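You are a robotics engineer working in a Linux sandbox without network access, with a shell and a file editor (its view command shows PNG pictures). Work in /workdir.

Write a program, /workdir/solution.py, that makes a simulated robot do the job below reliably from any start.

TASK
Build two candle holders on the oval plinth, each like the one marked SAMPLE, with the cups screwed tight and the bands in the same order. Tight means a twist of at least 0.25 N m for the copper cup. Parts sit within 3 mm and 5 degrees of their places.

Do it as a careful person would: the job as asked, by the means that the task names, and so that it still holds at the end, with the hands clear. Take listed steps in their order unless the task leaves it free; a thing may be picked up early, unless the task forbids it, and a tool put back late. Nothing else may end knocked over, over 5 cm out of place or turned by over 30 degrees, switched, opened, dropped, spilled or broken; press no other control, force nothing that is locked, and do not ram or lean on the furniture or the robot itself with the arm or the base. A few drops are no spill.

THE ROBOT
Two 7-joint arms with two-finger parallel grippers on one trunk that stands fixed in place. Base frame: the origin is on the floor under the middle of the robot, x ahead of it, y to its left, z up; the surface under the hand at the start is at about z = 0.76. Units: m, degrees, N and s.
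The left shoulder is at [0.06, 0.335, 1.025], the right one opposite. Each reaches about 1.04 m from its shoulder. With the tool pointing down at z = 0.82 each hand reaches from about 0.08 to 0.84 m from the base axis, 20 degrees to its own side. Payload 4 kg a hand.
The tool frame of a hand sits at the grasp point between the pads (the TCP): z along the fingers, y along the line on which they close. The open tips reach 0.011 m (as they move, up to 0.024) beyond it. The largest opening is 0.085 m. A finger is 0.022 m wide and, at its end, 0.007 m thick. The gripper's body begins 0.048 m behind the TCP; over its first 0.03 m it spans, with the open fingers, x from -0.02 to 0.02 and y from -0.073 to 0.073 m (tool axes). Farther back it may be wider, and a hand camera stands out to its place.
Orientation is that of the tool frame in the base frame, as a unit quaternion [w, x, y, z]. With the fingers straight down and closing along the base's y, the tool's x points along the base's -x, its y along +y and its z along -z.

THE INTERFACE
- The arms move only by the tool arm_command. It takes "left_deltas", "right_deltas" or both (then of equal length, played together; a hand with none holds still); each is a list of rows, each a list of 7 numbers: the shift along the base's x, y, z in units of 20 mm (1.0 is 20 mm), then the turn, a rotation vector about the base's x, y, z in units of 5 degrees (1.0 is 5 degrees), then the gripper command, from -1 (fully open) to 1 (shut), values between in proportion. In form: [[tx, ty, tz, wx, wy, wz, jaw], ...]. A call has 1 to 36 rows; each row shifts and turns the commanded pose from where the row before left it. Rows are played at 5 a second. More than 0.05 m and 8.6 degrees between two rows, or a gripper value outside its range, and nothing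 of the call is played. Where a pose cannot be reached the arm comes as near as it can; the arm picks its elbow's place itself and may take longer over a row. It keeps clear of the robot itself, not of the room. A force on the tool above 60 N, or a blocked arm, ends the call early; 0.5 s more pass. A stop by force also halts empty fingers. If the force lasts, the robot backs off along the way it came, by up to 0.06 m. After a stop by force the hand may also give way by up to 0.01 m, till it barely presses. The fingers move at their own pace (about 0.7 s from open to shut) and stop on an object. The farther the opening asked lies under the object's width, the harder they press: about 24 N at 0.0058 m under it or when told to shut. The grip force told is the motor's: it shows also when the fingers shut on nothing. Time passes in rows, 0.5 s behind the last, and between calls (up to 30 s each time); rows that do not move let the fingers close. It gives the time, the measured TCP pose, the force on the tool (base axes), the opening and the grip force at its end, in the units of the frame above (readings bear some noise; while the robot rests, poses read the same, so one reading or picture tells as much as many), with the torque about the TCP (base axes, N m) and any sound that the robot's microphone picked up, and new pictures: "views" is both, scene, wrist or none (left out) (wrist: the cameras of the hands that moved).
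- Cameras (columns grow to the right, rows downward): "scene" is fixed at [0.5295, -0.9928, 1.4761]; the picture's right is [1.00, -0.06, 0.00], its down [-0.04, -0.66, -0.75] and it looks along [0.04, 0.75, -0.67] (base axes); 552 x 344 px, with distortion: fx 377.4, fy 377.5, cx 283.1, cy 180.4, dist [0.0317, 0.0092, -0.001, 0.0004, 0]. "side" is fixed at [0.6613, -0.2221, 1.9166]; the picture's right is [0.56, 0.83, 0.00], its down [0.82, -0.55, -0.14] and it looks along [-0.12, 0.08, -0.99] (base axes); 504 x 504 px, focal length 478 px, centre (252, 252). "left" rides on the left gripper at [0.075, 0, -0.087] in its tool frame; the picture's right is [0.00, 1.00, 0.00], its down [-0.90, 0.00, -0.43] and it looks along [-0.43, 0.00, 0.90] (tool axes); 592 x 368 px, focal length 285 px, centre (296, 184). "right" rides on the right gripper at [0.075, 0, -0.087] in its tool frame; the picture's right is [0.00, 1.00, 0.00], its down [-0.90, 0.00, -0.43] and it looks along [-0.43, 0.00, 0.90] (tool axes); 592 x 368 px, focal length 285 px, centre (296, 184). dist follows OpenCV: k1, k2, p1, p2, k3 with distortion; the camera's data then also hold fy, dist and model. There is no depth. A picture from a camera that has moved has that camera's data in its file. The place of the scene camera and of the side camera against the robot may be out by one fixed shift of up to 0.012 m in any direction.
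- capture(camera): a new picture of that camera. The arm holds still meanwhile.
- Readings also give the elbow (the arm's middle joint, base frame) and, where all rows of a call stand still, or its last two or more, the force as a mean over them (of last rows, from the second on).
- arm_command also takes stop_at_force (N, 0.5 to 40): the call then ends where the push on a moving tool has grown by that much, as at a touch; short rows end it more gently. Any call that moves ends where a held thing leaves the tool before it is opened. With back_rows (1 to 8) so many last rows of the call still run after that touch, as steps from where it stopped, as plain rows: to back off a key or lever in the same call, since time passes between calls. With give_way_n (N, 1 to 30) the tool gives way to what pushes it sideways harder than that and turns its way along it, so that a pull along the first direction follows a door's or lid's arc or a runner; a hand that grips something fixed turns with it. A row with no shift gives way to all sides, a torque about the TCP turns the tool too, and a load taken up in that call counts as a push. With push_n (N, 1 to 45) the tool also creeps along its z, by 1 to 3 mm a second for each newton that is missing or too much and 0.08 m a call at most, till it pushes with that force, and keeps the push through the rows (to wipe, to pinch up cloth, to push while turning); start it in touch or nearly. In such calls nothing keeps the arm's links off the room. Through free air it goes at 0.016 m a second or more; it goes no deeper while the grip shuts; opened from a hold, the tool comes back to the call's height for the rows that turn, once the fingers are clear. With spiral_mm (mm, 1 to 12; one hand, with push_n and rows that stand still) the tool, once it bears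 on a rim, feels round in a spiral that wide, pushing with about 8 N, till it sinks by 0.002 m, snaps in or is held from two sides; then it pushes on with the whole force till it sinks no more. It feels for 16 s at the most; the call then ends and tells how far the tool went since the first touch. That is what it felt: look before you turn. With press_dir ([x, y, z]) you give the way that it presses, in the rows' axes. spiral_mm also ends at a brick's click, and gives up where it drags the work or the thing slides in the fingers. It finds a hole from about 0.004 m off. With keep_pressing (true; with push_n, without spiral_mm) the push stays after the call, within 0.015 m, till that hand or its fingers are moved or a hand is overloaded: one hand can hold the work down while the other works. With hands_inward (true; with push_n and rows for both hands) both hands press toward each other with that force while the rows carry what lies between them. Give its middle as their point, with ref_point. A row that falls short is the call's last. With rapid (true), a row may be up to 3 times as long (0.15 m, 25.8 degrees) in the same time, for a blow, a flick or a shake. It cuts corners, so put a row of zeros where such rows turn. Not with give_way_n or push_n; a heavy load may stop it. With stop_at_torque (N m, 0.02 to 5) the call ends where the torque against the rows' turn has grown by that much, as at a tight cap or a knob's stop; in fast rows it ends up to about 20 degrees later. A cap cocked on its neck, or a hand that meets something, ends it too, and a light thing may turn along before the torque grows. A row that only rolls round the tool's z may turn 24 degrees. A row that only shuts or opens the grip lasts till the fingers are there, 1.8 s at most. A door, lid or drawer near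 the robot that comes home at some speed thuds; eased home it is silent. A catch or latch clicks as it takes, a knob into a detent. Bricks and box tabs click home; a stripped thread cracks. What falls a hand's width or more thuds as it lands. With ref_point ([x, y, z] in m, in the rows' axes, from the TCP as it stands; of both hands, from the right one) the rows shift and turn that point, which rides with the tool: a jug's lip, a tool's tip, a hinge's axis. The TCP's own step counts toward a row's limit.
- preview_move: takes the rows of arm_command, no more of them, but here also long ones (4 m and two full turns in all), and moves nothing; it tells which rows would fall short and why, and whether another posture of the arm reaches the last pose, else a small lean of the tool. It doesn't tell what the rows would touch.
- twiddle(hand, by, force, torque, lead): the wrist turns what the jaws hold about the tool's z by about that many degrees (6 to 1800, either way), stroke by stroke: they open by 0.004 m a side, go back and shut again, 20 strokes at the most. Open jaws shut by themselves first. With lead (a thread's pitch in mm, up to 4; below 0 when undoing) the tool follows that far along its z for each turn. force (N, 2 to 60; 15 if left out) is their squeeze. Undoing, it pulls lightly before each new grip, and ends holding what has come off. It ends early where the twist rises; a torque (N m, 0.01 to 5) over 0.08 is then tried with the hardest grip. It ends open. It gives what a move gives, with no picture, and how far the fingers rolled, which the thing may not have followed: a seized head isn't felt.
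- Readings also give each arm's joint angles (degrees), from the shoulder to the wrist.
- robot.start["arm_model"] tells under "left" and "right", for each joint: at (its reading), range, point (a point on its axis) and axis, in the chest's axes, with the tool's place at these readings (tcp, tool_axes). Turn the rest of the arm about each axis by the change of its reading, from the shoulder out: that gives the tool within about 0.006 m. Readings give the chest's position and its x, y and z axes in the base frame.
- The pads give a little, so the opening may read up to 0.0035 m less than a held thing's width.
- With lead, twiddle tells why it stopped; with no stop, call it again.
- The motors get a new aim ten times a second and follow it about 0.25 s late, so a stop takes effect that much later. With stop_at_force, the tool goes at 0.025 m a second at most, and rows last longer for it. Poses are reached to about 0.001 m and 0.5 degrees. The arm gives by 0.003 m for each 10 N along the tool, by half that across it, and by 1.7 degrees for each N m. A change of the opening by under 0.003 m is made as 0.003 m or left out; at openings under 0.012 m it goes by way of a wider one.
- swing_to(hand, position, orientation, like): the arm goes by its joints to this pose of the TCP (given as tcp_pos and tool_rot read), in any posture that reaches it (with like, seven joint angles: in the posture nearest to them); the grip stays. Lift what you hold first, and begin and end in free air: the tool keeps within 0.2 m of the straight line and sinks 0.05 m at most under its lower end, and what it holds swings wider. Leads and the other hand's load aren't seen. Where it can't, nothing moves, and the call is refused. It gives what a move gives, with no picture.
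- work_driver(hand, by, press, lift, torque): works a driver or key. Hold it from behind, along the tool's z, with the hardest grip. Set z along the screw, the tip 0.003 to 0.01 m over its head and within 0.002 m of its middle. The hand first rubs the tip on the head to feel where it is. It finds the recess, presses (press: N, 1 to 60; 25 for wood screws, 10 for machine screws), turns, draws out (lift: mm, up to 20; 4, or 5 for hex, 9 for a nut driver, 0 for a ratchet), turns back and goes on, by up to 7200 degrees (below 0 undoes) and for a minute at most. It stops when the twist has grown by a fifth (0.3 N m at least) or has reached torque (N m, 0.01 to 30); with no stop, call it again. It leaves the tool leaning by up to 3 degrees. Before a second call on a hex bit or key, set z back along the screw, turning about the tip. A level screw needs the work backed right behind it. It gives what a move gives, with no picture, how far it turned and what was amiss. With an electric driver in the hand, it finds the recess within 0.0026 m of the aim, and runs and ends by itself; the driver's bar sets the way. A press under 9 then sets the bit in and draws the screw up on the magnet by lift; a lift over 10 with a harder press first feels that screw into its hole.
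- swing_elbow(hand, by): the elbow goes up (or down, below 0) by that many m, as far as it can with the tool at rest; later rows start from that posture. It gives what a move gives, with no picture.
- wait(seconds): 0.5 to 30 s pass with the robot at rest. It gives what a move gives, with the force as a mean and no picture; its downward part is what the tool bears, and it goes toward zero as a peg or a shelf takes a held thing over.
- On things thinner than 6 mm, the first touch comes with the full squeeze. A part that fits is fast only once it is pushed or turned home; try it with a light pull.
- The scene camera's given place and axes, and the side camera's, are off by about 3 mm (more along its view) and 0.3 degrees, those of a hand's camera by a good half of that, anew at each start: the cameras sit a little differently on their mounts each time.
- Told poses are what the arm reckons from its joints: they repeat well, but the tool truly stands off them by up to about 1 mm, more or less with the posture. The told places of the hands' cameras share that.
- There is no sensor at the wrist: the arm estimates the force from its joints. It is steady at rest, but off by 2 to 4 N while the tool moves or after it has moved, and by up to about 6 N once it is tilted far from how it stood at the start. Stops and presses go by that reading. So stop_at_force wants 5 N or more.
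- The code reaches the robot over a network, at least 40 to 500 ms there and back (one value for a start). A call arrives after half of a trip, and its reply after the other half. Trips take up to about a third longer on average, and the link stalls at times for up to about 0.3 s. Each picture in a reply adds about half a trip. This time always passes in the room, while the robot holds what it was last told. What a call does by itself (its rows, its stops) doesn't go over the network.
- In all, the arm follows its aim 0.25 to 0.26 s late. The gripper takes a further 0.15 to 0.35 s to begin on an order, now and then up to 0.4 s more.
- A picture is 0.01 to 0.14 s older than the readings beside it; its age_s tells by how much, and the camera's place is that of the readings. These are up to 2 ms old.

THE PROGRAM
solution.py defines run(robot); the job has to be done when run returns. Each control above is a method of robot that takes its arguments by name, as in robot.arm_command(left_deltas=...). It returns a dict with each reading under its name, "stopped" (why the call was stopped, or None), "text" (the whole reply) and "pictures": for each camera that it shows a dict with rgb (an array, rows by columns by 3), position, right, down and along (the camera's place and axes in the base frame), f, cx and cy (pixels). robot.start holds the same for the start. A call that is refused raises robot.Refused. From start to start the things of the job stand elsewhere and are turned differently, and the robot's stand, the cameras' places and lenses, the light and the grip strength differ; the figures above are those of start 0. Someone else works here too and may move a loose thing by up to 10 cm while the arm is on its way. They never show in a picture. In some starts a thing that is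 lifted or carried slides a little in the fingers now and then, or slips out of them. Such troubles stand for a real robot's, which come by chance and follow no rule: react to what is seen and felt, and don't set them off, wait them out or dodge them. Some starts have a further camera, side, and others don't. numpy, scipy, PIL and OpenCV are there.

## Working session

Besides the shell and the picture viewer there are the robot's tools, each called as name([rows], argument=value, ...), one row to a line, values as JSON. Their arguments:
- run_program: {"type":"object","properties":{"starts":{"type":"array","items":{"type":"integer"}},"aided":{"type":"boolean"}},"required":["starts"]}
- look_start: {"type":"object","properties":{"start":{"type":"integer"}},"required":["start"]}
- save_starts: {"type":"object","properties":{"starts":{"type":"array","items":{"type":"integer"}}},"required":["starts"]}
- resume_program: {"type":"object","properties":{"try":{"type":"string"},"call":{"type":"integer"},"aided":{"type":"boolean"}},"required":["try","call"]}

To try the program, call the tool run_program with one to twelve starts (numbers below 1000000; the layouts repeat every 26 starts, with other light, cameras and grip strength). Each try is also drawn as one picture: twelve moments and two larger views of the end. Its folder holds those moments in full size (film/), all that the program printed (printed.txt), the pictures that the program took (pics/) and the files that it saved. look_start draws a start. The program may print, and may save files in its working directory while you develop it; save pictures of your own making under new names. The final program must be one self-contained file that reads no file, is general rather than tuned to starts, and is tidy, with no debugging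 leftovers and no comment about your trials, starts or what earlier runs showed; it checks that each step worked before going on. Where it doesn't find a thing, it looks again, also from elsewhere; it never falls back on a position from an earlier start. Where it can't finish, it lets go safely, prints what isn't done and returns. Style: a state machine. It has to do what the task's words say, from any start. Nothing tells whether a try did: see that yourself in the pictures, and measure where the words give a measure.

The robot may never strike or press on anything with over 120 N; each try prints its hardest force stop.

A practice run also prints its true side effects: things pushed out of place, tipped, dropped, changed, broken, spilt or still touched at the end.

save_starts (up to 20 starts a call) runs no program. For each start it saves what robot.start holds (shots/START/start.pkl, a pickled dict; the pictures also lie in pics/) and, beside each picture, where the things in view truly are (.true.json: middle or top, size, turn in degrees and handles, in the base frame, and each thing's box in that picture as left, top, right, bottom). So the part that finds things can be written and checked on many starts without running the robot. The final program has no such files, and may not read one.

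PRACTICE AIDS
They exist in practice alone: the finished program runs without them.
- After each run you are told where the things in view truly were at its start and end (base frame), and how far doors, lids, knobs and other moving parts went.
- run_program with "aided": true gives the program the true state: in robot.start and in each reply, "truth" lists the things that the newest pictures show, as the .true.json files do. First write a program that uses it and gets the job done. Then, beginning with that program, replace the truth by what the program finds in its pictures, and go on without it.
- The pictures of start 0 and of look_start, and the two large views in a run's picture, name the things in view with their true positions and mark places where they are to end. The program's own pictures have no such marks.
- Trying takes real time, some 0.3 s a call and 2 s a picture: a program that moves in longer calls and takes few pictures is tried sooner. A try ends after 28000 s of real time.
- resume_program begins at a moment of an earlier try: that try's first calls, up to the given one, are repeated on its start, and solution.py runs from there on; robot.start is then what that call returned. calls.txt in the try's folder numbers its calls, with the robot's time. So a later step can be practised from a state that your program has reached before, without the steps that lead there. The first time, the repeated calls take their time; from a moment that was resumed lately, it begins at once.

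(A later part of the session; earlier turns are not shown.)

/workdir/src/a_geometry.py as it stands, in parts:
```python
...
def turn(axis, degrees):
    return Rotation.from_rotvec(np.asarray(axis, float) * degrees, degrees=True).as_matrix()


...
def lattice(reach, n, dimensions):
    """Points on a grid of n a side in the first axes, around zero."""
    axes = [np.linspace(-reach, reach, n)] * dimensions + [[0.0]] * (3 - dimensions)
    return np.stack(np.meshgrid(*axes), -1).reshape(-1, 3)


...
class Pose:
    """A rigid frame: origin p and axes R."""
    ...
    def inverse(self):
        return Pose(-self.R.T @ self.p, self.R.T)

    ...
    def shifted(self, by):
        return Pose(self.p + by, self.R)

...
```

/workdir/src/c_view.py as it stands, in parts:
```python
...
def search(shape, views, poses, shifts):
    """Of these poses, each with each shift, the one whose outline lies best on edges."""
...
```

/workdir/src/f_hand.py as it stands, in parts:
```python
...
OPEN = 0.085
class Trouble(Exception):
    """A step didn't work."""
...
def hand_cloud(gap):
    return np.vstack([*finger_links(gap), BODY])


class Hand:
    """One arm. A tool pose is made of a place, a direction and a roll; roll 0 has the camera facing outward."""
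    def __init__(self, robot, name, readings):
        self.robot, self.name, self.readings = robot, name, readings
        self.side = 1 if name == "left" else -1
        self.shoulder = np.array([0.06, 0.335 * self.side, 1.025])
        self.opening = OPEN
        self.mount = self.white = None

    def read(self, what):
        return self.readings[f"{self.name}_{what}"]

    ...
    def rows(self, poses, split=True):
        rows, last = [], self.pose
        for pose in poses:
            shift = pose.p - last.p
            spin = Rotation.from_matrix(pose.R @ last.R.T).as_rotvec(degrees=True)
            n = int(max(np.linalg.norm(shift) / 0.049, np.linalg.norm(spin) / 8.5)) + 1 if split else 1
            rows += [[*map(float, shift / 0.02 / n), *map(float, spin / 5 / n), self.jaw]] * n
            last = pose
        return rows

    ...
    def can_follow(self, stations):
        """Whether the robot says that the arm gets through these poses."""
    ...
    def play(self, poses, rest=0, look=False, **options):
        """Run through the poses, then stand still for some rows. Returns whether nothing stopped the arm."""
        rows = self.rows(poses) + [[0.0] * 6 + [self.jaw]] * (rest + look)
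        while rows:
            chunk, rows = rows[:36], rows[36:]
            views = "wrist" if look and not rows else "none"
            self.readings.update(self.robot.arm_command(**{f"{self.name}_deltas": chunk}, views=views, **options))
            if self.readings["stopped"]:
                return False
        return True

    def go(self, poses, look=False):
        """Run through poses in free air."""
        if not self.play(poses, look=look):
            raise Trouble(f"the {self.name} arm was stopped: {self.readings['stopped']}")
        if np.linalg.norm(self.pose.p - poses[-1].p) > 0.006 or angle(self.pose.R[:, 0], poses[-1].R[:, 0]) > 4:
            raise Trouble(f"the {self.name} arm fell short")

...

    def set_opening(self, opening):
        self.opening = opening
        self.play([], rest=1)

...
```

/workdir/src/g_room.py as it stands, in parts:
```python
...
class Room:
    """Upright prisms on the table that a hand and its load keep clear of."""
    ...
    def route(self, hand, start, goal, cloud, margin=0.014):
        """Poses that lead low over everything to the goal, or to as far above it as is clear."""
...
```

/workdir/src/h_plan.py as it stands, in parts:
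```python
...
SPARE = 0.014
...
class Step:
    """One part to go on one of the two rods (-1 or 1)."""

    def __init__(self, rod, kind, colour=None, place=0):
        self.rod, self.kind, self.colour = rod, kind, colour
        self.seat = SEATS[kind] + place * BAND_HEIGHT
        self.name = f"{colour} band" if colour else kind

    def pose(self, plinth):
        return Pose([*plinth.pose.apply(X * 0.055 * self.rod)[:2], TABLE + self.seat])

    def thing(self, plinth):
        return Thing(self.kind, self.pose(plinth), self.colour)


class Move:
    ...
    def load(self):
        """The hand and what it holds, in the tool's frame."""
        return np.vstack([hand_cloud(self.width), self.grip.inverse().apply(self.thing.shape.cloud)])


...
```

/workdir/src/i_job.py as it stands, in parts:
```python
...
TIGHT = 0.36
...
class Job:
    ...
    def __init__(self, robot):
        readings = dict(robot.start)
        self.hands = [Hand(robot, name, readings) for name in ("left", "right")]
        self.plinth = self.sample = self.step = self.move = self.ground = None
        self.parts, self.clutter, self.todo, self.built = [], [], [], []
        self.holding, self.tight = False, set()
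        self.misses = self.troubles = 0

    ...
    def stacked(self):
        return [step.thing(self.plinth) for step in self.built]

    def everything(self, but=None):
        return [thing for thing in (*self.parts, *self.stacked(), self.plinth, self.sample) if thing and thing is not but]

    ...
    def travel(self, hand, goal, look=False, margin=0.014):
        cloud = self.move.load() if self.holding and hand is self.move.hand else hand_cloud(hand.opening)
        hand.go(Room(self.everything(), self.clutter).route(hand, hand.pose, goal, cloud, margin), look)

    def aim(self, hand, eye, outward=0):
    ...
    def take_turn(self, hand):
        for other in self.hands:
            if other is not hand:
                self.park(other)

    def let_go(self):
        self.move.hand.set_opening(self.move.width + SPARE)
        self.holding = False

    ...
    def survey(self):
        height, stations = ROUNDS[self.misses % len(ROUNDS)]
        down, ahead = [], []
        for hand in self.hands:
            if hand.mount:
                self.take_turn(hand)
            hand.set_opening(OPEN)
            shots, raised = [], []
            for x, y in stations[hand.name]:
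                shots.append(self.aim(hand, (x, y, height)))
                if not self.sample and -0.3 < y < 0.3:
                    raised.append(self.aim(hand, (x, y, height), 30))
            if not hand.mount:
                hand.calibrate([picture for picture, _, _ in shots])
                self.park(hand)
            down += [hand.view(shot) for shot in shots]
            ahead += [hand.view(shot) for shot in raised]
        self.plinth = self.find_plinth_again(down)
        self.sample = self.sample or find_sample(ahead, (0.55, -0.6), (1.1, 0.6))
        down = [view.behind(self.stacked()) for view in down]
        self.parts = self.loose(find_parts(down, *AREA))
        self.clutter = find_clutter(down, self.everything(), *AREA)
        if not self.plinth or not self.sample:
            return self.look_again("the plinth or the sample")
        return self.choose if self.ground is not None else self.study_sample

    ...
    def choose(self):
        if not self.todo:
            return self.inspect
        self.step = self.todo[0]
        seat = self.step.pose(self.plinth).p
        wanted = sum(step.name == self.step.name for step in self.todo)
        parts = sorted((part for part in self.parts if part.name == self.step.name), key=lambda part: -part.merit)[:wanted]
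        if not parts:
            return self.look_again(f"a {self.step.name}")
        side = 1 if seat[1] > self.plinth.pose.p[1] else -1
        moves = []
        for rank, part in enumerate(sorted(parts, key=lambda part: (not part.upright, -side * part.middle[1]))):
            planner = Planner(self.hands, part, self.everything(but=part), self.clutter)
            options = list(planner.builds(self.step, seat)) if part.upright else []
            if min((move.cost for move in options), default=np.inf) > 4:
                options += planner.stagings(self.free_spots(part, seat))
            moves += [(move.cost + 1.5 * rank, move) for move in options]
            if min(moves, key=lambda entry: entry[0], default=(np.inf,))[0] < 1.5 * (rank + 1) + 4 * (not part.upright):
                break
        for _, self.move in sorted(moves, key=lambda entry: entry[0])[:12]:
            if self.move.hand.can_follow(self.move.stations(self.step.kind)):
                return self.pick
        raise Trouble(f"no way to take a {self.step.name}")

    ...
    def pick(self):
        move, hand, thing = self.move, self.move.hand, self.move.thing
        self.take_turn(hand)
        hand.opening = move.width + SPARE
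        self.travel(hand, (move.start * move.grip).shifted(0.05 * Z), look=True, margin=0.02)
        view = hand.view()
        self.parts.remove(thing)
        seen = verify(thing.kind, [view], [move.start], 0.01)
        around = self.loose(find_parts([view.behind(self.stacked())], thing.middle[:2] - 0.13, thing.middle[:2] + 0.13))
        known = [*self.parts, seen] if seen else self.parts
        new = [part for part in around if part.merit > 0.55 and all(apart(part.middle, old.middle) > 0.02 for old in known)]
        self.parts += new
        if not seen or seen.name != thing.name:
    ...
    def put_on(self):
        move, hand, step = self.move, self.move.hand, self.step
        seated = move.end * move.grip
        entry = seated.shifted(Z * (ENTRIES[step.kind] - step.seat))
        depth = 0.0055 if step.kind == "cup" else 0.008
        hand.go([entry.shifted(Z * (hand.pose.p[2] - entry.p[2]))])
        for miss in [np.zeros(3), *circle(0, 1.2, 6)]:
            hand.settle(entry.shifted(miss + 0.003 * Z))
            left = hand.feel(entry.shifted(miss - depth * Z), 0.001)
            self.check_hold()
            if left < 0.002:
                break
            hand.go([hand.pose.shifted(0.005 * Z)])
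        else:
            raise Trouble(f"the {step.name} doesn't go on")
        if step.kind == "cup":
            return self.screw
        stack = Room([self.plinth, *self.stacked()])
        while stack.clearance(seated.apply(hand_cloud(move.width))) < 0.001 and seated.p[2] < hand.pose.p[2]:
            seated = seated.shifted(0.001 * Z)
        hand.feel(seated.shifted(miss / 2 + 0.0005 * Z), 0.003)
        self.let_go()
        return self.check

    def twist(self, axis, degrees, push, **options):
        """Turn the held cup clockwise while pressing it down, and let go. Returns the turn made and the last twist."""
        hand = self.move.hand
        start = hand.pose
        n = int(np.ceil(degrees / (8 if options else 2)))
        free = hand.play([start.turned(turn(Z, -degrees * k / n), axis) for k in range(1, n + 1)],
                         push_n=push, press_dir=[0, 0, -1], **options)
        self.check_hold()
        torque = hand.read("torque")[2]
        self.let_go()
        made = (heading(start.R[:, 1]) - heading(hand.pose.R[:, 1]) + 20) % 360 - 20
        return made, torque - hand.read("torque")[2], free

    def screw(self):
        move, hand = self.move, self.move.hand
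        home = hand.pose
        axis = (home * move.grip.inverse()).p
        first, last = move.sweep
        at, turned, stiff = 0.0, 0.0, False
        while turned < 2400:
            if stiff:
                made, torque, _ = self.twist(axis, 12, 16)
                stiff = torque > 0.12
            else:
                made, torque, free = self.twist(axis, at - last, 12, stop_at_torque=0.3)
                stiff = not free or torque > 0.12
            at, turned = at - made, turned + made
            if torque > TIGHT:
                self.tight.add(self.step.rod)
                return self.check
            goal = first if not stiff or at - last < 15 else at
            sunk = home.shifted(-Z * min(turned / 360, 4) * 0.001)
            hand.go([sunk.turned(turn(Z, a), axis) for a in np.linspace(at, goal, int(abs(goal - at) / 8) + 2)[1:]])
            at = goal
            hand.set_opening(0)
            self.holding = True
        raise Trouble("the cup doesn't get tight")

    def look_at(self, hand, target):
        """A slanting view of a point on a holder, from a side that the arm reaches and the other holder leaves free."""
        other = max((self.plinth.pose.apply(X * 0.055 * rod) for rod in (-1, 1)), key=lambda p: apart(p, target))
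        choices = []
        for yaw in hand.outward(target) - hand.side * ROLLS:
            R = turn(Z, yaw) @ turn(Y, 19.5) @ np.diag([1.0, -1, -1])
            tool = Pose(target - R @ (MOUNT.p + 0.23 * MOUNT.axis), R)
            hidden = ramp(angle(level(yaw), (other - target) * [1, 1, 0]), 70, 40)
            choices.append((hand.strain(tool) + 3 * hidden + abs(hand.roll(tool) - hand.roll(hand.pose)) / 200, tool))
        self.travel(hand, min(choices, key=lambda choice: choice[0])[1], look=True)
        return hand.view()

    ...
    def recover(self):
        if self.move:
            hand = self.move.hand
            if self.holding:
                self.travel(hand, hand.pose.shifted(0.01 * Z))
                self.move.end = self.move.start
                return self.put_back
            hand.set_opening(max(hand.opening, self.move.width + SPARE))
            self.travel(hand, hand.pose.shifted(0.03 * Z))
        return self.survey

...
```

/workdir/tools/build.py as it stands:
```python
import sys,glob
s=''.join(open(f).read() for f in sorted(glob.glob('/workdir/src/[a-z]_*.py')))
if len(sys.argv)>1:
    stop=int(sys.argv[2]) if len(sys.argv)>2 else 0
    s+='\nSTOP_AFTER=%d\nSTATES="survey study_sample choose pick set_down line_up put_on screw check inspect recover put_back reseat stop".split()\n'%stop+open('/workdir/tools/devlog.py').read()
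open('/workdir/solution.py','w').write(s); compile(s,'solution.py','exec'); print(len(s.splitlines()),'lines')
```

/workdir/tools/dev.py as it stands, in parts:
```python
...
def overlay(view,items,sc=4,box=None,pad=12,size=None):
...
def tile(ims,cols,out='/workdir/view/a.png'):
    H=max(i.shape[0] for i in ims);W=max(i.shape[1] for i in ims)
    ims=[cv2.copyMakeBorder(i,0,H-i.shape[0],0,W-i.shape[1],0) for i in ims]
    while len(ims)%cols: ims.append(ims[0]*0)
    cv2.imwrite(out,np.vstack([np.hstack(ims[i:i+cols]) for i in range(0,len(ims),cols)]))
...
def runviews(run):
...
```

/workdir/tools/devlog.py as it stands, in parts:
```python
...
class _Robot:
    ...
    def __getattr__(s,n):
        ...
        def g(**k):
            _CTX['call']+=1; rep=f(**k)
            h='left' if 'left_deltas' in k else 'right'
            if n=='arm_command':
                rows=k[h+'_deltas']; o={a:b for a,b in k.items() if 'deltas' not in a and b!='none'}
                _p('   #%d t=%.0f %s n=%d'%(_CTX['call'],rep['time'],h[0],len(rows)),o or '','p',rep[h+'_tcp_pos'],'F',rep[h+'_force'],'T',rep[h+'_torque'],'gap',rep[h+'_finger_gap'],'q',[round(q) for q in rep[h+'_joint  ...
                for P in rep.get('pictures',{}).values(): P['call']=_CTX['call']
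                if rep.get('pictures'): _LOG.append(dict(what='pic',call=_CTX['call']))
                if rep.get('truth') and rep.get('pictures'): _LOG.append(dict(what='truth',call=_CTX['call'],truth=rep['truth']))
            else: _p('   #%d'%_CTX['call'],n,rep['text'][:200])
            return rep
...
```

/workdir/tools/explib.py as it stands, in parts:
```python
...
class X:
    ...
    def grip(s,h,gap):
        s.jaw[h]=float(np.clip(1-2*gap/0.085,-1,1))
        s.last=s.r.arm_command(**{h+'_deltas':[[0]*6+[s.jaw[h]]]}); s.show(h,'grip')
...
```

```bash
cd /workdir
python3 - <<'E'
s=open('src/f_hand.py').read()
s=s.replace("""        self.opening = OPEN
        self.mount""","""        self.opening = OPEN
        self.creep = 0.0
        self.mount""")
s=s.replace("""        rows, last = [], self.pose
""","""        rows, last = [], self.pose.shifted(-self.creep * Z)
""")
s=s.replace("""        while rows:
            chunk, rows""","""        self.creep *= not poses
        while rows:
            chunk, rows""")
s=s.replace('''    def set_opening(self''','''    def press(self, poses, push, **options):
        """Run through the poses while pushing down, which leaves the arm's aim lower than the hand."""
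        free = self.play(poses, push_n=push, press_dir=[0, 0, -1], **options)
        self.creep = 0.0007 * push * free
        return free

    def set_opening(self''')
open('src/f_hand.py','w').write(s)

s=open('src/h_plan.py').read()
s=s.replace('''    """One part to go on one of the two rods (-1 or 1)."""
''','''    """One part to go on one of the two rods (-1 or 1); part is that part, once it is on the holder."""
''')
s=s.replace('''        self.rod, self.kind, self.colour = rod, kind, colour
''','''        self.rod, self.kind, self.colour, self.begun = rod, kind, colour, False
''').replace("part is that part, once it is on the holder","it is begun once the part is on the holder")
open('src/h_plan.py','w').write(s)

s=open('src/i_job.py').read()
s=s.replace('''        return [step.thing(self.plinth) for step in self.built]
''','''        return [step.thing(self.plinth) for step in (*self.built, *self.todo) if step.begun]
''')
s=s.replace('''        cloud = self.move.load() if self.holding and hand is self.move.hand else hand_cloud(hand.opening)
        hand.go(Room(self.everything(), self.clutter).route(hand, hand.pose, goal, cloud, margin), look)
''','''        cloud = self.move.load() if self.holding and hand is self.move.hand else hand_cloud(hand.opening)
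        hand.go(Room(self.everything(), self.clutter).route(hand, hand.pose, goal, cloud, margin), look)
''')
s=s.replace('''            if self.move.hand.can_follow(''','''            self.take_turn(self.move.hand)
            if self.move.hand.can_follow(''')
s=s.replace('''        self.take_turn(hand)
        hand.opening = move.width + SPARE
''','''        hand.opening = move.width + SPARE
''')
s=s.replace('''        if step.kind == "cup":
            return self.screw
''','''        step.begun = True
        if step.kind == "cup":
            return self.screw
''')
s=s.replace('''        free = hand.play([start.turned(turn(Z, -degrees * k / n), axis) for k in range(1, n + 1)],
                         push_n=push, press_dir=[0, 0, -1], **options)
''','''        free = hand.press([start.turned(turn(Z, -degrees * k / n), axis) for k in range(1, n + 1)], push, **options)
''')
a=s.index("    def screw(self):"); b=s.index("    def look_at(")
s=s[:a]+'''    def screw(self):
        move, hand = self.move, self.move.hand
        home = hand.pose
        axis = (home * move.grip.inverse()).p
        first, last = move.sweep
        at, turned, stiff, twists = 0.0, 0.0, False, []
        while turned < 2400:
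            if stiff:
                made, torque, free = self.twist(axis, 12, 16)
            else:
                made, torque, free = self.twist(axis, at - last, 12, stop_at_torque=0.3)
            twists = twists + [torque] if stiff else []
            if stiff and (torque > TIGHT or len(twists) > 2 and min(twists[-3:]) > 0.28):
                return self.check
            stiff = not free or torque > 0.15
            at, turned = at - made, turned + made
            goal = first if not stiff or at - last < 15 else at
            sunk = home.shifted(-Z * min(turned / 360, 4) * 0.001)
            poses = [sunk.turned(turn(Z, a), axis) for a in np.linspace(at, goal, int(abs(goal - at) / 8) + 2)[1:]]
            hand.go(poses)
            if np.linalg.norm(hand.pose.p - poses[-1].p) > 0.001:
                hand.go(poses[-1:])
            at = goal
            hand.set_opening(0)
            self.holding = True
        raise Trouble("the cup doesn't get tight")

'''+s[b:]
s=s.replace("self.holding, self.tight = False, set()","self.holding = False")
s=s.replace('''        if self.move:
            hand = self.move.hand
            if self.holding:''','''        if self.step and self.step.begun:
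            self.let_go()
            return self.stop
        if self.move:
            hand = self.move.hand
            if self.holding:''')
open('src/i_job.py','w').write(s)
s=open('tools/devlog.py').read()
s=s.replace("(rep['stopped'] or '')[:90]","(rep['stopped'] or '')[10:75]")
open('tools/devlog.py','w').write(s)
E
python3 tools/build.py dev
```

```text
1417 lines
```

run_program(starts=[1,13,2], aided=true)

```text
start 1: the program ran to its end; ended at 628 s after 243 calls; force stops 0; side effects: none; picture: runs/016_start1/film.png
truly, at the start (base frame, m): oval plinth middle [0.64, -0.095, 0.794], turned -90.0 degrees; domed foot middle [0.568, 0.137, 0.77], turned -171.0 degrees; crystal bead middle [0.539, 0.06, 0.771], turned 114.0 degrees; silver rhinestone band middle [0.54, 0.389, 0.769], turned 79.0 degrees; black rhinestone band middle [0.593, 0.273, 0.769], turned 162.0 degrees; pink rhinestone band middle [0.522, -0.044, 0.769], turned 125.0 degrees; silver rhinestone band middle [0.498, 0.253, 0.769], turned 56.0 degrees; pink flameless candle middle [0.715, -0.134, 0.788], turned 170.0 degrees; domed foot middle [0.499, -0.304, 0.77], turned 51.0 degrees; crystal bead middle [0.655, 0.058, 0.771], turned 173.0 degrees; silver rhinestone band middle [0.545, -0.419, 0.769], turned -137.0 degrees; black rhinestone band middle [0.549, -0.151, 0.769], turned 4.0 degrees; pink rhinestone band middle [0.676, -0.271, 0.769], turned -74.0 degrees; silver rhinestone band middle [0.587, -0.247, 0.769], turned 81.0 degrees; pink flameless candle middle [0.593, -0.497, 0.788], turned -4.0 degrees; copper cup middle [0.718, 0.164, 0.787], turned 67.0 degrees
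truly, at the end (base frame, m): oval plinth middle [0.64, -0.094, 0.794], turned -90.0 degrees; domed foot middle [0.639, -0.038, 0.786], turned 173.0 degrees; crystal bead middle [0.639, -0.039, 0.807], turned 105.0 degrees; silver rhinestone band middle [0.639, -0.038, 0.863], turned -35.0 degrees; black rhinestone band middle [0.639, -0.038, 0.881], turned -163.0 degrees; pink rhinestone band middle [0.639, -0.038, 0.899], turned -177.0 degrees; silver rhinestone band middle [0.64, -0.038, 0.917], turned 62.0 degrees; pink flameless candle middle [0.715, -0.134, 0.788], turned 170.0 degrees; domed foot middle [0.64, -0.149, 0.786], turned 62.0 degrees; crystal bead middle [0.639, -0.15, 0.807], turned 179.0 degrees; silver rhinestone band middle [0.545, -0.419, 0.769], turned -137.0 degrees; black rhinestone band middle [0.549, -0.151, 0.769], turned 4.0 degrees; pink rhinestone band middle [0.676, -0.271, 0.769], turned -74.0 degrees; silver rhinestone band middle [0.587, -0.247, 0.769], turned 81.0 degrees; pink flameless candle middle [0.593, -0.497, 0.788], turned -4.0 degrees; copper cup middle [0.639, -0.038, 0.874], turned 86.0 degrees
The sample's bands, from below: ['silver', 'black', 'pink', 'silver']
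screw: the right arm fell short
stop: the right arm fell short
left: ['cup'] 7 troubles 2

start 13: the program ran to its end; ended at 1105 s after 395 calls; force stops 0; side effects: none; picture: runs/016_start13/film.png
truly, at the start (base frame, m): oval plinth middle [0.614, -0.059, 0.794], turned -87.0 degrees; domed foot middle [0.634, 0.172, 0.77], turned 150.0 degrees; crystal bead middle [0.414, -0.064, 0.771], turned -131.0 degrees; silver rhinestone band middle [0.431, 0.332, 0.769], turned -33.0 degrees; black rhinestone band middle [0.625, 0.311, 0.769], turned -47.0 degrees; pink rhinestone band middle [0.517, 0.222, 0.769], turned -117.0 degrees; silver rhinestone band middle [0.551, 0.432, 0.769], turned 91.0 degrees; pink flameless candle middle [0.526, -0.038, 0.788], turned -62.0 degrees; domed foot middle [0.487, -0.314, 0.77], turned -2.0 degrees; crystal bead middle [0.509, -0.113, 0.771], turned 58.0 degrees; silver rhinestone band middle [0.589, -0.438, 0.769], turned 108.0 degrees; black rhinestone band middle [0.457, -0.187, 0.769], turned -99.0 degrees; pink rhinestone band middle [0.655, -0.212, 0.769], turned -84.0 degrees; silver rhinestone band middle [0.489, -0.449, 0.769], turned -8.0 degrees; pink flameless candle middle [0.636, -0.299, 0.788], turned 65.0 degrees; copper cup middle [0.511, 0.092, 0.787], turned 83.0 degrees
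truly, at the end (base frame, m): oval plinth middle [0.612, -0.059, 0.794], turned -88.0 degrees; domed foot middle [0.611, -0.003, 0.786], turned 131.0 degrees; crystal bead middle [0.611, -0.003, 0.807], turned -116.0 degrees; silver rhinestone band middle [0.611, -0.003, 0.917], turned -66.0 degrees; black rhinestone band middle [0.61, -0.003, 0.881], turned -76.0 degrees; pink rhinestone band middle [0.61, -0.003, 0.899], turned -134.0 degrees; silver rhinestone band middle [0.611, -0.003, 0.863], turned 92.0 degrees; pink flameless candle middle [0.611, -0.003, 0.943], turned -106.0 degrees; domed foot middle [0.615, -0.114, 0.786], turned 3.0 degrees; crystal bead middle [0.614, -0.115, 0.807], turned 58.0 degrees; silver rhinestone band middle [0.614, -0.115, 0.917], turned 141.0 degrees; black rhinestone band middle [0.614, -0.115, 0.881], turned -99.0 degrees; pink rhinestone band middle [0.613, -0.115, 0.899], turned -45.0 degrees; silver rhinestone band middle [0.614, -0.114, 0.863], turned 29.0 degrees; pink flameless candle middle [0.613, -0.114, 0.943], turned 85.0 degrees; copper cup middle [0.61, -0.003, 0.874], turned 2.0 degrees
The sample's bands, from below: ['silver', 'black', 'pink', 'silver']
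The silver band is not where it was.
left: [] 0 troubles 0

start 2: the program ran to its end; ended at 823 s after 353 calls; force stops 0; side effects: none; picture: runs/016_start2/film.png
truly, at the start (base frame, m): oval plinth middle [0.731, -0.137, 0.794], turned -91.0 degrees; domed foot middle [0.709, 0.305, 0.77], turned -87.0 degrees; crystal bead middle [0.624, -0.051, 0.771], turned 164.0 degrees; silver rhinestone band middle [0.544, -0.001, 0.769], turned -133.0 degrees; black rhinestone band middle [0.733, 0.046, 0.769], turned 14.0 degrees; pink rhinestone band middle [0.579, 0.105, 0.769], turned -81.0 degrees; silver rhinestone band middle [0.59, 0.233, 0.769], turned -123.0 degrees; pink flameless candle middle [0.656, 0.046, 0.788], turned -56.0 degrees; domed foot middle [0.545, -0.385, 0.77], turned -88.0 degrees; crystal bead middle [0.602, -0.24, 0.771], turned -172.0 degrees; silver rhinestone band middle [0.748, -0.434, 0.769], turned 45.0 degrees; black rhinestone band middle [0.654, -0.41, 0.769], turned -162.0 degrees; pink rhinestone band middle [0.748, -0.316, 0.769], turned -37.0 degrees; silver rhinestone band middle [0.543, -0.464, 0.769], turned -175.0 degrees; pink flameless candle middle [0.645, -0.303, 0.788], turned 38.0 degrees; copper cup middle [0.756, 0.224, 0.787], turned -4.0 degrees
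truly, at the end (base frame, m): oval plinth middle [0.733, -0.135, 0.794], turned -91.0 degrees; domed foot middle [0.733, -0.079, 0.786], turned -72.0 degrees; crystal bead middle [0.734, -0.079, 0.807], turned -167.0 degrees; silver rhinestone band middle [0.735, -0.079, 0.917], turned -103.0 degrees; black rhinestone band middle [0.735, -0.08, 0.881], turned 3.0 degrees; pink rhinestone band middle [0.734, -0.079, 0.899], turned -113.0 degrees; silver rhinestone band middle [0.735, -0.079, 0.863], turned -134.0 degrees; pink flameless candle middle [0.656, 0.046, 0.788], turned -56.0 degrees; domed foot middle [0.732, -0.191, 0.786], turned -38.0 degrees; crystal bead middle [0.732, -0.191, 0.807], turned -107.0 degrees; silver rhinestone band middle [0.748, -0.434, 0.769], turned 45.0 degrees; black rhinestone band middle [0.654, -0.41, 0.769], turned -162.0 degrees; pink rhinestone band middle [0.748, -0.316, 0.769], turned -37.0 degrees; silver rhinestone band middle [0.543, -0.464, 0.769], turned -175.0 degrees; pink flameless candle middle [0.645, -0.303, 0.788], turned 38.0 degrees; copper cup middle [0.756, 0.224, 0.787], turned -4.0 degrees
The sample's bands, from below: ['silver', 'black', 'pink', 'silver']
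pick: the black band is not in the fingers
choose: no way to take a cup
choose: no way to take a cup
choose: no way to take a cup
left: ['cup'] 7 troubles 4
```

```bash
cd /workdir; cp -r src /tmp/src_016
cat > tools/tr.py <<'E'
# tr.py run [from-call to-call] : compact trace
import sys,re
L=open(f'/workdir/runs/{sys.argv[1]}/trace.txt').read().split('\n')
a,b=(int(sys.argv[2]),int(sys.argv[3])) if len(sys.argv)>3 else (0,0)
n=0
for l in L:
    m=re.match(r'   #(\d+)',l)
    if m: n=int(m.group(1))
    if b:
        if a<=n<=b:
            l=l.replace("'press_dir': [0, 0, -1]",'').replace("'stop_at_force': 7",'F7').replace("'views': 'wrist'",'V').replace("'stop_at_torque'",'T').replace("'push_n'",'P').replace(', ',' ').replace('0.','.')
            print(re.sub(r'\s+',' ',l)[:int(sys.argv[4]) if len(sys.argv)>4 else 210])
    elif not m and not l.startswith('=='): print(n,re.sub(r'\s+',' ',l.replace('np.float64',''))[:170])
E
python3 tools/tr.py 016_start13 | tail -92
```

```text
52  fit see_hold bead p [ 0.5749 -0.1303 0.8423] moved [-0.2 -0.1 -1. ] tilt 0.2 sup 0.91
52  fit see_seat plinth p [ 0.6135 -0.0584 0.7583] moved [-0.5 0.4 -0.2] tilt 0.0 sup 0.86
60  fit check bead p [ 0.6158 -0.1135 0.7957] moved [-0.1 -0.2 -0.3] tilt 0.4 sup 0.82
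62  move left bead [ 0.4143 -0.0646 0.76 ] -> [ 0.6111 -0.0035 0.796 ] tilt 0 rolls 0 0 cost 2.00 None cpu 0.3
64  fit pick bead p [ 0.4145 -0.0647 0.76 ] moved [ 0.2 -0.1 0.1] tilt 0.0 sup 0.88
69  fit see_hold bead p [0.5725 0.0202 0.8436] moved [-0.2 -0.2 -0. ] tilt 0.1 sup 0.59
69  fit see_hold bead p [0.5723 0.0203 0.8435] moved [-0.4 -0.1 -0.1] tilt 0.5 sup 0.58
69  fit see_seat plinth p [ 0.6151 -0.0586 0.758 ] moved [-0.4 -0.2 -0.3] tilt 0.0 sup 0.80
77  fit check bead p [ 0.6119 -0.0037 0.7957] moved [ 0.2 -0. -0.3] tilt 0.1 sup 0.65
78  move left cup [ 0.6189 -0.2109 0.7896] -> [ 0.5434 -0.2935 0.76 ] tilt -50 rolls -51 135 cost 0.28 None cpu 0.9
79  fit pick cup p [ 0.6191 -0.2117 0.7896] moved [ 0.3 0.2 -0. ] tilt 93.2 sup 0.68
84  fit see_hold cup p [ 0.5428 -0.2938 0.7738] moved [-0.4 -0. -0. ] tilt 0.3 sup 0.67
84  fit see_hold cup p [ 0.5397 -0.2938 0.7752] moved [ 0. -0.5 0.4] tilt 2.3 sup 0.71
92  move right cup [ 0.5434 -0.2935 0.76 ] -> [ 0.6184 -0.1135 0.818 ] tilt 0 rolls 0 0 cost 0.51 ((165.0), (-120.0)) cpu 0.2
93  fit pick cup p [ 0.5432 -0.2922 0.7588] moved [-0.2 0.3 -1.2] tilt 0.0 sup 0.69
98  fit see_hold cup p [ 0.5759 -0.1311 0.8425] moved [-0.7 -0.1 -0. ] tilt 0.3 sup 0.68
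98  fit see_hold cup p [ 0.5757 -0.1312 0.8424] moved [ 0. 0.2 -0.1] tilt 0.3 sup 0.67
98  fit see_seat plinth p [ 0.6132 -0.0586 0.7584] moved [0.1 0. 0.4] tilt 0.0 sup 0.93
166  fit check cup p [ 0.6141 -0.1134 0.8163] moved [-1.6 0.1 -1.7] tilt 0.5 sup 0.80
167  move right silver band [ 0.4886 -0.4487 0.7599] -> [ 0.6157 -0.1135 0.852 ] tilt 0 rolls 0 0 cost 0.02 None cpu 0.2
168  fit pick band p [ 0.4892 -0.4486 0.7603] moved [0.6 0.1 0.4] tilt 0.0 sup 0.77
173  fit see_hold band p [ 0.573 -0.1297 0.9467] moved [0.2 0. 0. ] tilt 0.2 sup 0.71
173  fit see_hold band p [ 0.5722 -0.1298 0.9458] moved [1. 0.6 1.1] tilt 2.0 sup 0.77
173  fit see_seat cup p [ 0.6147 -0.1152 0.8171] moved [ 0.1 0.4 -0.9] tilt 0.0 sup 0.78
181  fit check band p [ 0.6155 -0.1134 0.8525] moved [-0.1 0.1 0.5] tilt 1.7 sup 0.75
182  move right black band [ 0.457 -0.187 0.7602] -> [ 0.6157 -0.1135 0.87 ] tilt 0 rolls 0 0 cost 0.08 None cpu 0.2
183  fit pick band p [ 0.4572 -0.1867 0.7603] moved [0.2 0.3 0.1] tilt 0.0 sup 0.77
188  fit see_hold band p [ 0.5741 -0.1293 0.9464] moved [-0. 0.3 -0.1] tilt 0.2 sup 0.69
188  fit see_hold band p [ 0.573 -0.1297 0.9454] moved [-1.1 -0.1 -1.1] tilt 1.5 sup 0.75
188  fit see_seat cup p [ 0.6148 -0.115 0.8168] moved [ 0.1 -0.5 -1.2] tilt 0.0 sup 0.77
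196  fit check band p [ 0.6147 -0.1141 0.8709] moved [-1. -0.6 0.9] tilt 1.4 sup 0.79
197  move right pink band [ 0.6543 -0.2126 0.7594] -> [ 0.6157 -0.1135 0.888 ] tilt 0 rolls -30 0 cost 0.05 None cpu 0.1
198  fit pick band p [ 0.6548 -0.2119 0.76 ] moved [ 0.5 -0.3 0.6] tilt 0.0 sup 0.83
203  fit see_hold band p [ 0.5738 -0.1305 0.9474] moved [ 0.3 -0.1 0.2] tilt 0.5 sup 0.76
203  fit see_hold band p [ 0.5734 -0.1305 0.9469] moved [0.7 0.1 0.7] tilt 2.2 sup 0.78
203  fit see_seat cup p [ 0.6151 -0.1148 0.8172] moved [ 0.4 -0.3 -0.8] tilt 0.0 sup 0.74
211  fit check band p [ 0.6149 -0.1135 0.8878] moved [-0.8 -0. -0.2] tilt 1.7 sup 0.81
212  move right silver band [ 0.5881 -0.4375 0.76 ] -> [ 0.6157 -0.1135 0.906 ] tilt 0 rolls 0 0 cost 0.00 None cpu 0.1
213  fit pick band p [ 0.5892 -0.4376 0.7606] moved [ 0.1 -0.1 0.5] tilt 0.0 sup 0.78
218  fit see_hold band p [ 0.5728 -0.1287 0.9467] moved [0.1 0.7 0.2] tilt 0.4 sup 0.76
218  fit see_hold band p [ 0.572 -0.129 0.9459] moved [-1.6 -0. -1.6] tilt 1.5 sup 0.81
218  fit see_seat cup p [ 0.6146 -0.1149 0.8171] moved [-0. -0.4 -0.9] tilt 0.0 sup 0.78
226  fit check band p [ 0.6148 -0.1142 0.9075] moved [-0.8 -0.7 1.5] tilt 1.5 sup 0.85
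228  move left cup [0.5028 0.0358 0.7906] -> [0.4908 0.0414 0.76 ] tilt -50 rolls 72 -74 cost 0.17 None cpu 0.7
229  fit pick cup p [0.5038 0.0353 0.7894] moved [ 1. -0.5 -1.2] tilt 93.2 sup 0.64
234  fit see_hold cup p [0.4921 0.0406 0.7748] moved [ 0.6 -0. 0.2] tilt 0.1 sup 0.60
234  fit see_hold cup p [0.4946 0.043 0.7769] moved [-0.4 -0.5 0.2] tilt 1.7 sup 0.66
241  move right cup [0.4908 0.0414 0.76 ] -> [ 0.6108 -0.0036 0.818 ] tilt 0 rolls 0 0 cost 0.62 ((165.0), (-120.0)) cpu 0.2
242  fit pick cup p [0.4908 0.0414 0.759 ] moved [-0.1 0. -1. ] tilt 0.0 sup 0.72
247  fit see_hold cup p [ 0.5714 -0.0264 0.8429] moved [-0.4 -0.6 -0.5] tilt 0.3 sup 0.69
247  fit see_hold cup p [ 0.5712 -0.0266 0.8426] moved [ 0.3 -0.2 0.3] tilt 0.4 sup 0.68
247  fit see_seat plinth p [ 0.6116 -0.0595 0.7585] moved [0.3 0.1 0.2] tilt 0.0 sup 0.96
300  fit check cup p [ 0.6106 -0.0044 0.8165] moved [ 1.6 0.2 -1.5] tilt 0.6 sup 0.69
302  move left silver band [0.5509 0.4319 0.76 ] -> [ 0.609 -0.0046 0.852 ] tilt 0 rolls 0 0 cost 0.34 None cpu 0.2
303  fit pick band p [0.5565 0.437 0.76 ] moved [-0.4 0.1 -0. ] tilt 0.0 sup 0.17
304  move left silver band [0.6068 0.4627 0.7602] -> [ 0.609 -0.0046 0.852 ] tilt 0 rolls 0 0 cost 0.34 None cpu 0.1
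305  fit pick band p [0.6069 0.4629 0.7601] moved [ 0. 0.3 -0. ] tilt 0.0 sup 0.77
310  fit see_hold band p [0.5719 0.0198 0.9473] moved [0.5 0.1 0.6] tilt 0.5 sup 0.70
310  fit see_hold band p [0.5717 0.0199 0.9473] moved [-0.6 0.7 -0.5] tilt 1.8 sup 0.73
310  fit see_seat cup p [ 0.6103 -0.003 0.8179] moved [-0.6 -0.4 -0.1] tilt 0.0 sup 0.77
318  fit check band p [ 0.6089 -0.0047 0.852 ] moved [-0. -0.1 -0. ] tilt 1.9 sup 0.69
319  move left black band [0.6247 0.3112 0.7597] -> [ 0.609 -0.0046 0.87 ] tilt 0 rolls 0 0 cost 0.34 None cpu 0.1
320  fit pick band p [0.6249 0.3109 0.7604] moved [ 0.2 -0.3 0.7] tilt 0.0 sup 0.81
325  fit see_hold band p [0.5709 0.0201 0.9464] moved [ 0.1 0.3 -0.3] tilt 0.5 sup 0.69
325  fit see_hold band p [0.5696 0.0208 0.9452] moved [0.3 0.1 0.5] tilt 1.7 sup 0.74
325  fit see_seat cup p [ 0.6108 -0.0027 0.8175] moved [-0.2 -0.1 -0.5] tilt 0.0 sup 0.79
333  fit check band p [ 0.6098 -0.0049 0.8713] moved [ 0.8 -0.3 1.3] tilt 1.5 sup 0.83
334  move left pink band [0.5166 0.2221 0.7598] -> [ 0.609 -0.0046 0.888 ] tilt 0 rolls 0 0 cost 0.34 None cpu 0.2
335  fit pick band p [0.5173 0.2218 0.7605] moved [ 0.7 -0.3 0.8] tilt 0.0 sup 0.84
340  fit see_hold band p [0.57 0.0191 0.9461] moved [-0.1 0. -0.3] tilt 0.0 sup 0.72
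340  fit see_hold band p [0.5693 0.0195 0.9454] moved [-0.8 0.4 -1. ] tilt 2.0 sup 0.75
340  fit see_seat cup p [ 0.6108 -0.0031 0.8174] moved [-0.2 0.5 -0.6] tilt 0.0 sup 0.73
348  fit check band p [ 0.6093 -0.0046 0.8885] moved [ 0.3 -0.1 0.5] tilt 1.8 sup 0.79
349  move left silver band [0.4307 0.3325 0.7597] -> [ 0.609 -0.0046 0.906 ] tilt 0 rolls 0 0 cost 0.62 None cpu 0.2
350  fit pick band p [0.431 0.3325 0.76 ] moved [0.3 0. 0.3] tilt 0.0 sup 0.74
355  fit see_hold band p [0.5721 0.0191 0.9468] moved [0.8 0.1 0.5] tilt 0.8 sup 0.71
355  fit see_hold band p [0.572 0.0191 0.9469] moved [-0.9 1.1 -1.4] tilt 1.7 sup 0.74
355  fit see_seat cup p [ 0.6108 -0.0031 0.8177] moved [-0.2 0.4 -0.3] tilt 0.0 sup 0.72
363  fit check band p [ 0.6108 -0.0042 0.9075] moved [1.8 0.3 1.5] tilt 1.7 sup 0.85
365  move right candle [ 0.636 -0.2985 0.7602] -> [ 0.6142 -0.1144 0.911 ] tilt 0 rolls 0 0 cost 0.00 None cpu 0.1
366  fit pick candle p [ 0.636 -0.2985 0.7601] moved [-0. 0. -0.1] tilt 0.0 sup 0.82
371  fit see_hold candle p [ 0.5727 -0.1309 0.9469] moved [ 0. -0. -0.1] tilt 0.2 sup 0.90
371  fit see_hold candle p [ 0.5733 -0.1306 0.9482] moved [-0.1 -0. 0.1] tilt 2.6 sup 0.90
371  fit see_seat cup p [ 0.614 -0.1134 0.8184] moved [-0.2 0.1 0.4] tilt 0.0 sup 0.71
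379  fit check candle p [ 0.6136 -0.1145 0.9111] moved [-0.6 -0.1 0.1] tilt 0.6 sup 0.27
380  move right candle [ 0.5254 -0.0374 0.7602] -> [ 0.609 -0.0046 0.911 ] tilt 15 rolls 45 0 cost 0.43 None cpu 0.3
381  fit pick candle p [ 0.5252 -0.0374 0.7601] moved [-0.2 0. -0.1] tilt 0.0 sup 0.89
386  fit see_hold candle p [ 0.5697 -0.0284 0.9464] moved [ 0. 0.1 -0.3] tilt 0.3 sup 0.84
386  fit see_hold candle p [ 0.559 -0.035 0.9447] moved [ 0.3 0.1 -0.7] tilt 17.4 sup 0.82
386  fit see_seat cup p [ 0.6093 -0.0029 0.8185] moved [0.3 0.7 0.5] tilt 0.0 sup 0.81
394  fit check candle p [ 0.609 -0.0046 0.9114] moved [ 0.1 -0. 0.4] tilt 0.1 sup 0.22
395 
```

View /workdir/runs/016_start13/film.png

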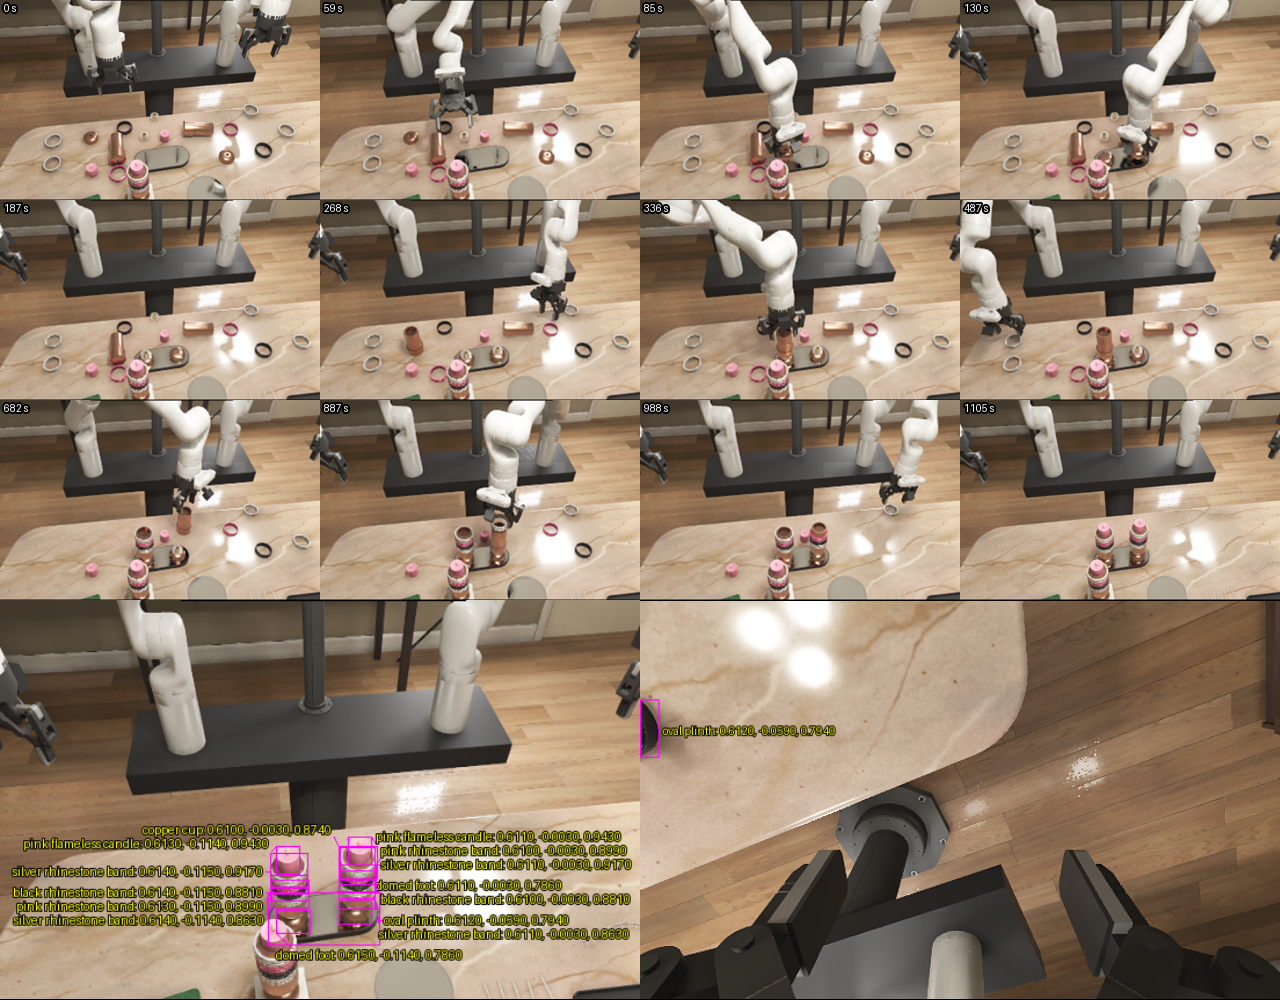

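```bash
cd /workdir && python3 tools/tr.py 016_start13 372 378 150; python3 tools/tr.py 016_start13 103 165 150 | grep -A1 "P:" | grep -v "^--" | cut -c1-175 | sed 's/gap.*\]//' ; cat > /tmp/d2.py <<'E'
exec(open('/workdir/tools/dims.py').read())
ims=[]
for run in ['016_start13','016_start2']:
    L,get=runviews(run)
    e=[e for e in L if e['what']=='view' and e['state']=='study_sample'][0]; v=get(e['call'])
    import re
    m=re.search(r"sample \(array\(\[(.*?)\]",open(f'/workdir/runs/{run}/trace.txt').read())
    if m: p=np.array(eval(m.group(1)))
    else: print('no'); continue
    P,s=fit(SHAPES['sample'],[v],search(SHAPES['sample'],[v],[Pose(p)],lattice(0.004,9,3)),(2,2,2,0,0,0)); print(p,P.p,s)
    ims.append(overlay(v,[(SHAPES['sample'],P)],size=580,pad=25))
L,get=runviews('016_start13')
e=[e for e in L if e['what']=='fit' and e['who']=='check'][-1]
ims.append(overlay(get(e['calls'][0]),[(SHAPES['sample'],Pose([.6105,-.003,.818]))],size=580,pad=25))
tile(ims,3)
E
python3 /tmp/d2.py
```

```text
 #372 t=1047 r n=1 p [.6139 -.113 .9936] F [1.3 -.4 .1] T [-.15 .24 .06] gap .0345 q [23 42 5 54 -3 84 2] 
 #373 t=1048 r n=2 p [.6148 -.1129 .9804] F [1.0 -.6 1.1] T [.24 .18 .07] gap .0345 q [23 43 5 55 -3 82 2] 
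 #374 t=1049 r n=1 p [.6139 -.1129 .9811] F [.0 -1.1 1.9] T [.22 -.08 -.04] gap .0345 q [24 42 5 56 -3 82 2] 
 #375 t=1052 r n=12 {F7} p [.6137 -.1134 .97] F [.5 -1.2 2.3] T [.14 .0 -.11] gap .0345 q [23 43 4 57 -3 80 2] 
 #376 t=1053 r n=1 {F7} p [.6147 -.1136 .9708] F [-1.1 -3.6 2.6] T [.05 .2 -.08] gap .0345 q [23 43 5 56 -3 81 2] 
 #377 t=1054 r n=1 p [.6145 -.1124 .9716] F [.8 -1.5 2.0] T [.2 -.02 -.09] gap .048 q [23 42 5 58 -3 80 2] 
== check ('candle' 1)
 #378 t=1056 r n=4 p [.6145 -.1127 .9835] F [.5 -.4 1.6] T [.15 .15 .02] gap .048 q [23 42 5 56 -3 82 2] 
 #117 t=321 r n=15 {P: 12 T: .3} p [.6147 -.1146 .9186] F [1.6 -1.6 .6] T [.1 .06 -.03]  row 9 (right hand): the to
 #118 t=323 r n=1 p [.6147 -.1146 .9187] F [1.3 -.8 .7] T [.16 .06 -.03]  
 #121 t=328 r n=6 {P: 16 } p [.6153 -.1152 .9191] F [-1.7 -.1 15.6] T [.0 .52 -.08]  
 #122 t=330 r n=1 p [.6153 -.1152 .9189] F [.4 -.9 1.8] T [.11 .24 -.14]  
 #126 t=351 r n=36 {P: 12 T: .3} p [.6143 -.1173 .9183] F [.0 -3.4 11.7] T [.16 .58 -.06]  
 #127 t=353 r n=1 p [.6144 -.1173 .9183] F [.6 -.8 .6] T [.21 .3 -.08]  
 #131 t=373 r n=36 {P: 12 T: .3} p [.6144 -.1177 .9166] F [-.5 -2.3 13.4] T [.41 .54 .06]  
 #132 t=375 r n=1 p [.6144 -.1178 .9166] F [1.2 -2.1 .8] T [.47 .24 .02]  
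 #136 t=396 r n=36 {P: 12 T: .3} p [.6145 -.1168 .9161] F [1.1 -3.4 12.2] T [.26 .61 -.05]  
 #137 t=398 r n=1 p [.6145 -.1168 .9161] F [1.6 -.9 -.5] T [.35 .29 -.09]  
 #141 t=417 r n=36 {P: 12 T: .3} p [.6166 -.1122 .9161] F [.0 -.7 .9] T [.14 .02 .05]  row 18 (right hand): the tor
 #142 t=418 r n=1 p [.6166 -.1122 .9161] F [.4 -.7 .8] T [.07 .02 .05]  
 #145 t=423 r n=6 {P: 16 } p [.615 -.1146 .9163] F [.5 -2.1 15.1] T [-.05 .33 .11]  
 #146 t=425 r n=1 p [.615 -.1146 .9163] F [1.1 .0 .3] T [.01 .31 .07]  
 #150 t=441 r n=36 {P: 12 T: .3} p [.6154 -.1167 .9155] F [1.8 -1.0 .8] T [.29 .21 -.06]  row 32 (right hand): the
 #151 t=442 r n=1 p [.6154 -.1167 .9155] F [1.7 -1.1 .5] T [.3 .19 -.02]  
 #154 t=448 r n=6 {P: 16 } p [.6149 -.1156 .9153] F [-1.9 -2.5 16.9] T [.1 .51 .21]  
 #155 t=450 r n=1 p [.6148 -.1156 .9153] F [1.8 -.8 .7] T [.21 .22 .16]  
 #159 t=465 r n=36 {P: 12 T: .3} p [.6165 -.1133 .9149] F [2.1 -1.0 .3] T [.22 .19 -.52]  row 19 (right hand): the t
 #160 t=466 r n=1 p [.6165 -.1132 .9149] F [1.9 -1.4 .3] T [.19 .21 -.15]  
 #163 t=471 r n=6 {P: 16 } p [.6165 -.1139 .9141] F [1.7 -4.1 14.1] T [.04 .15 .62]  
 #164 t=473 r n=1 p [.6165 -.1138 .9141] F [1.1 -.7 .6] T [.13 .03 -.06]  
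[ 0.755  -0.1423  0.8433] [ 0.7512 -0.1423  0.8447] 0.6510262995951981
[ 0.8547 -0.2661  0.8443] [ 0.8512 -0.2665  0.8454] 0.644769148566332
```

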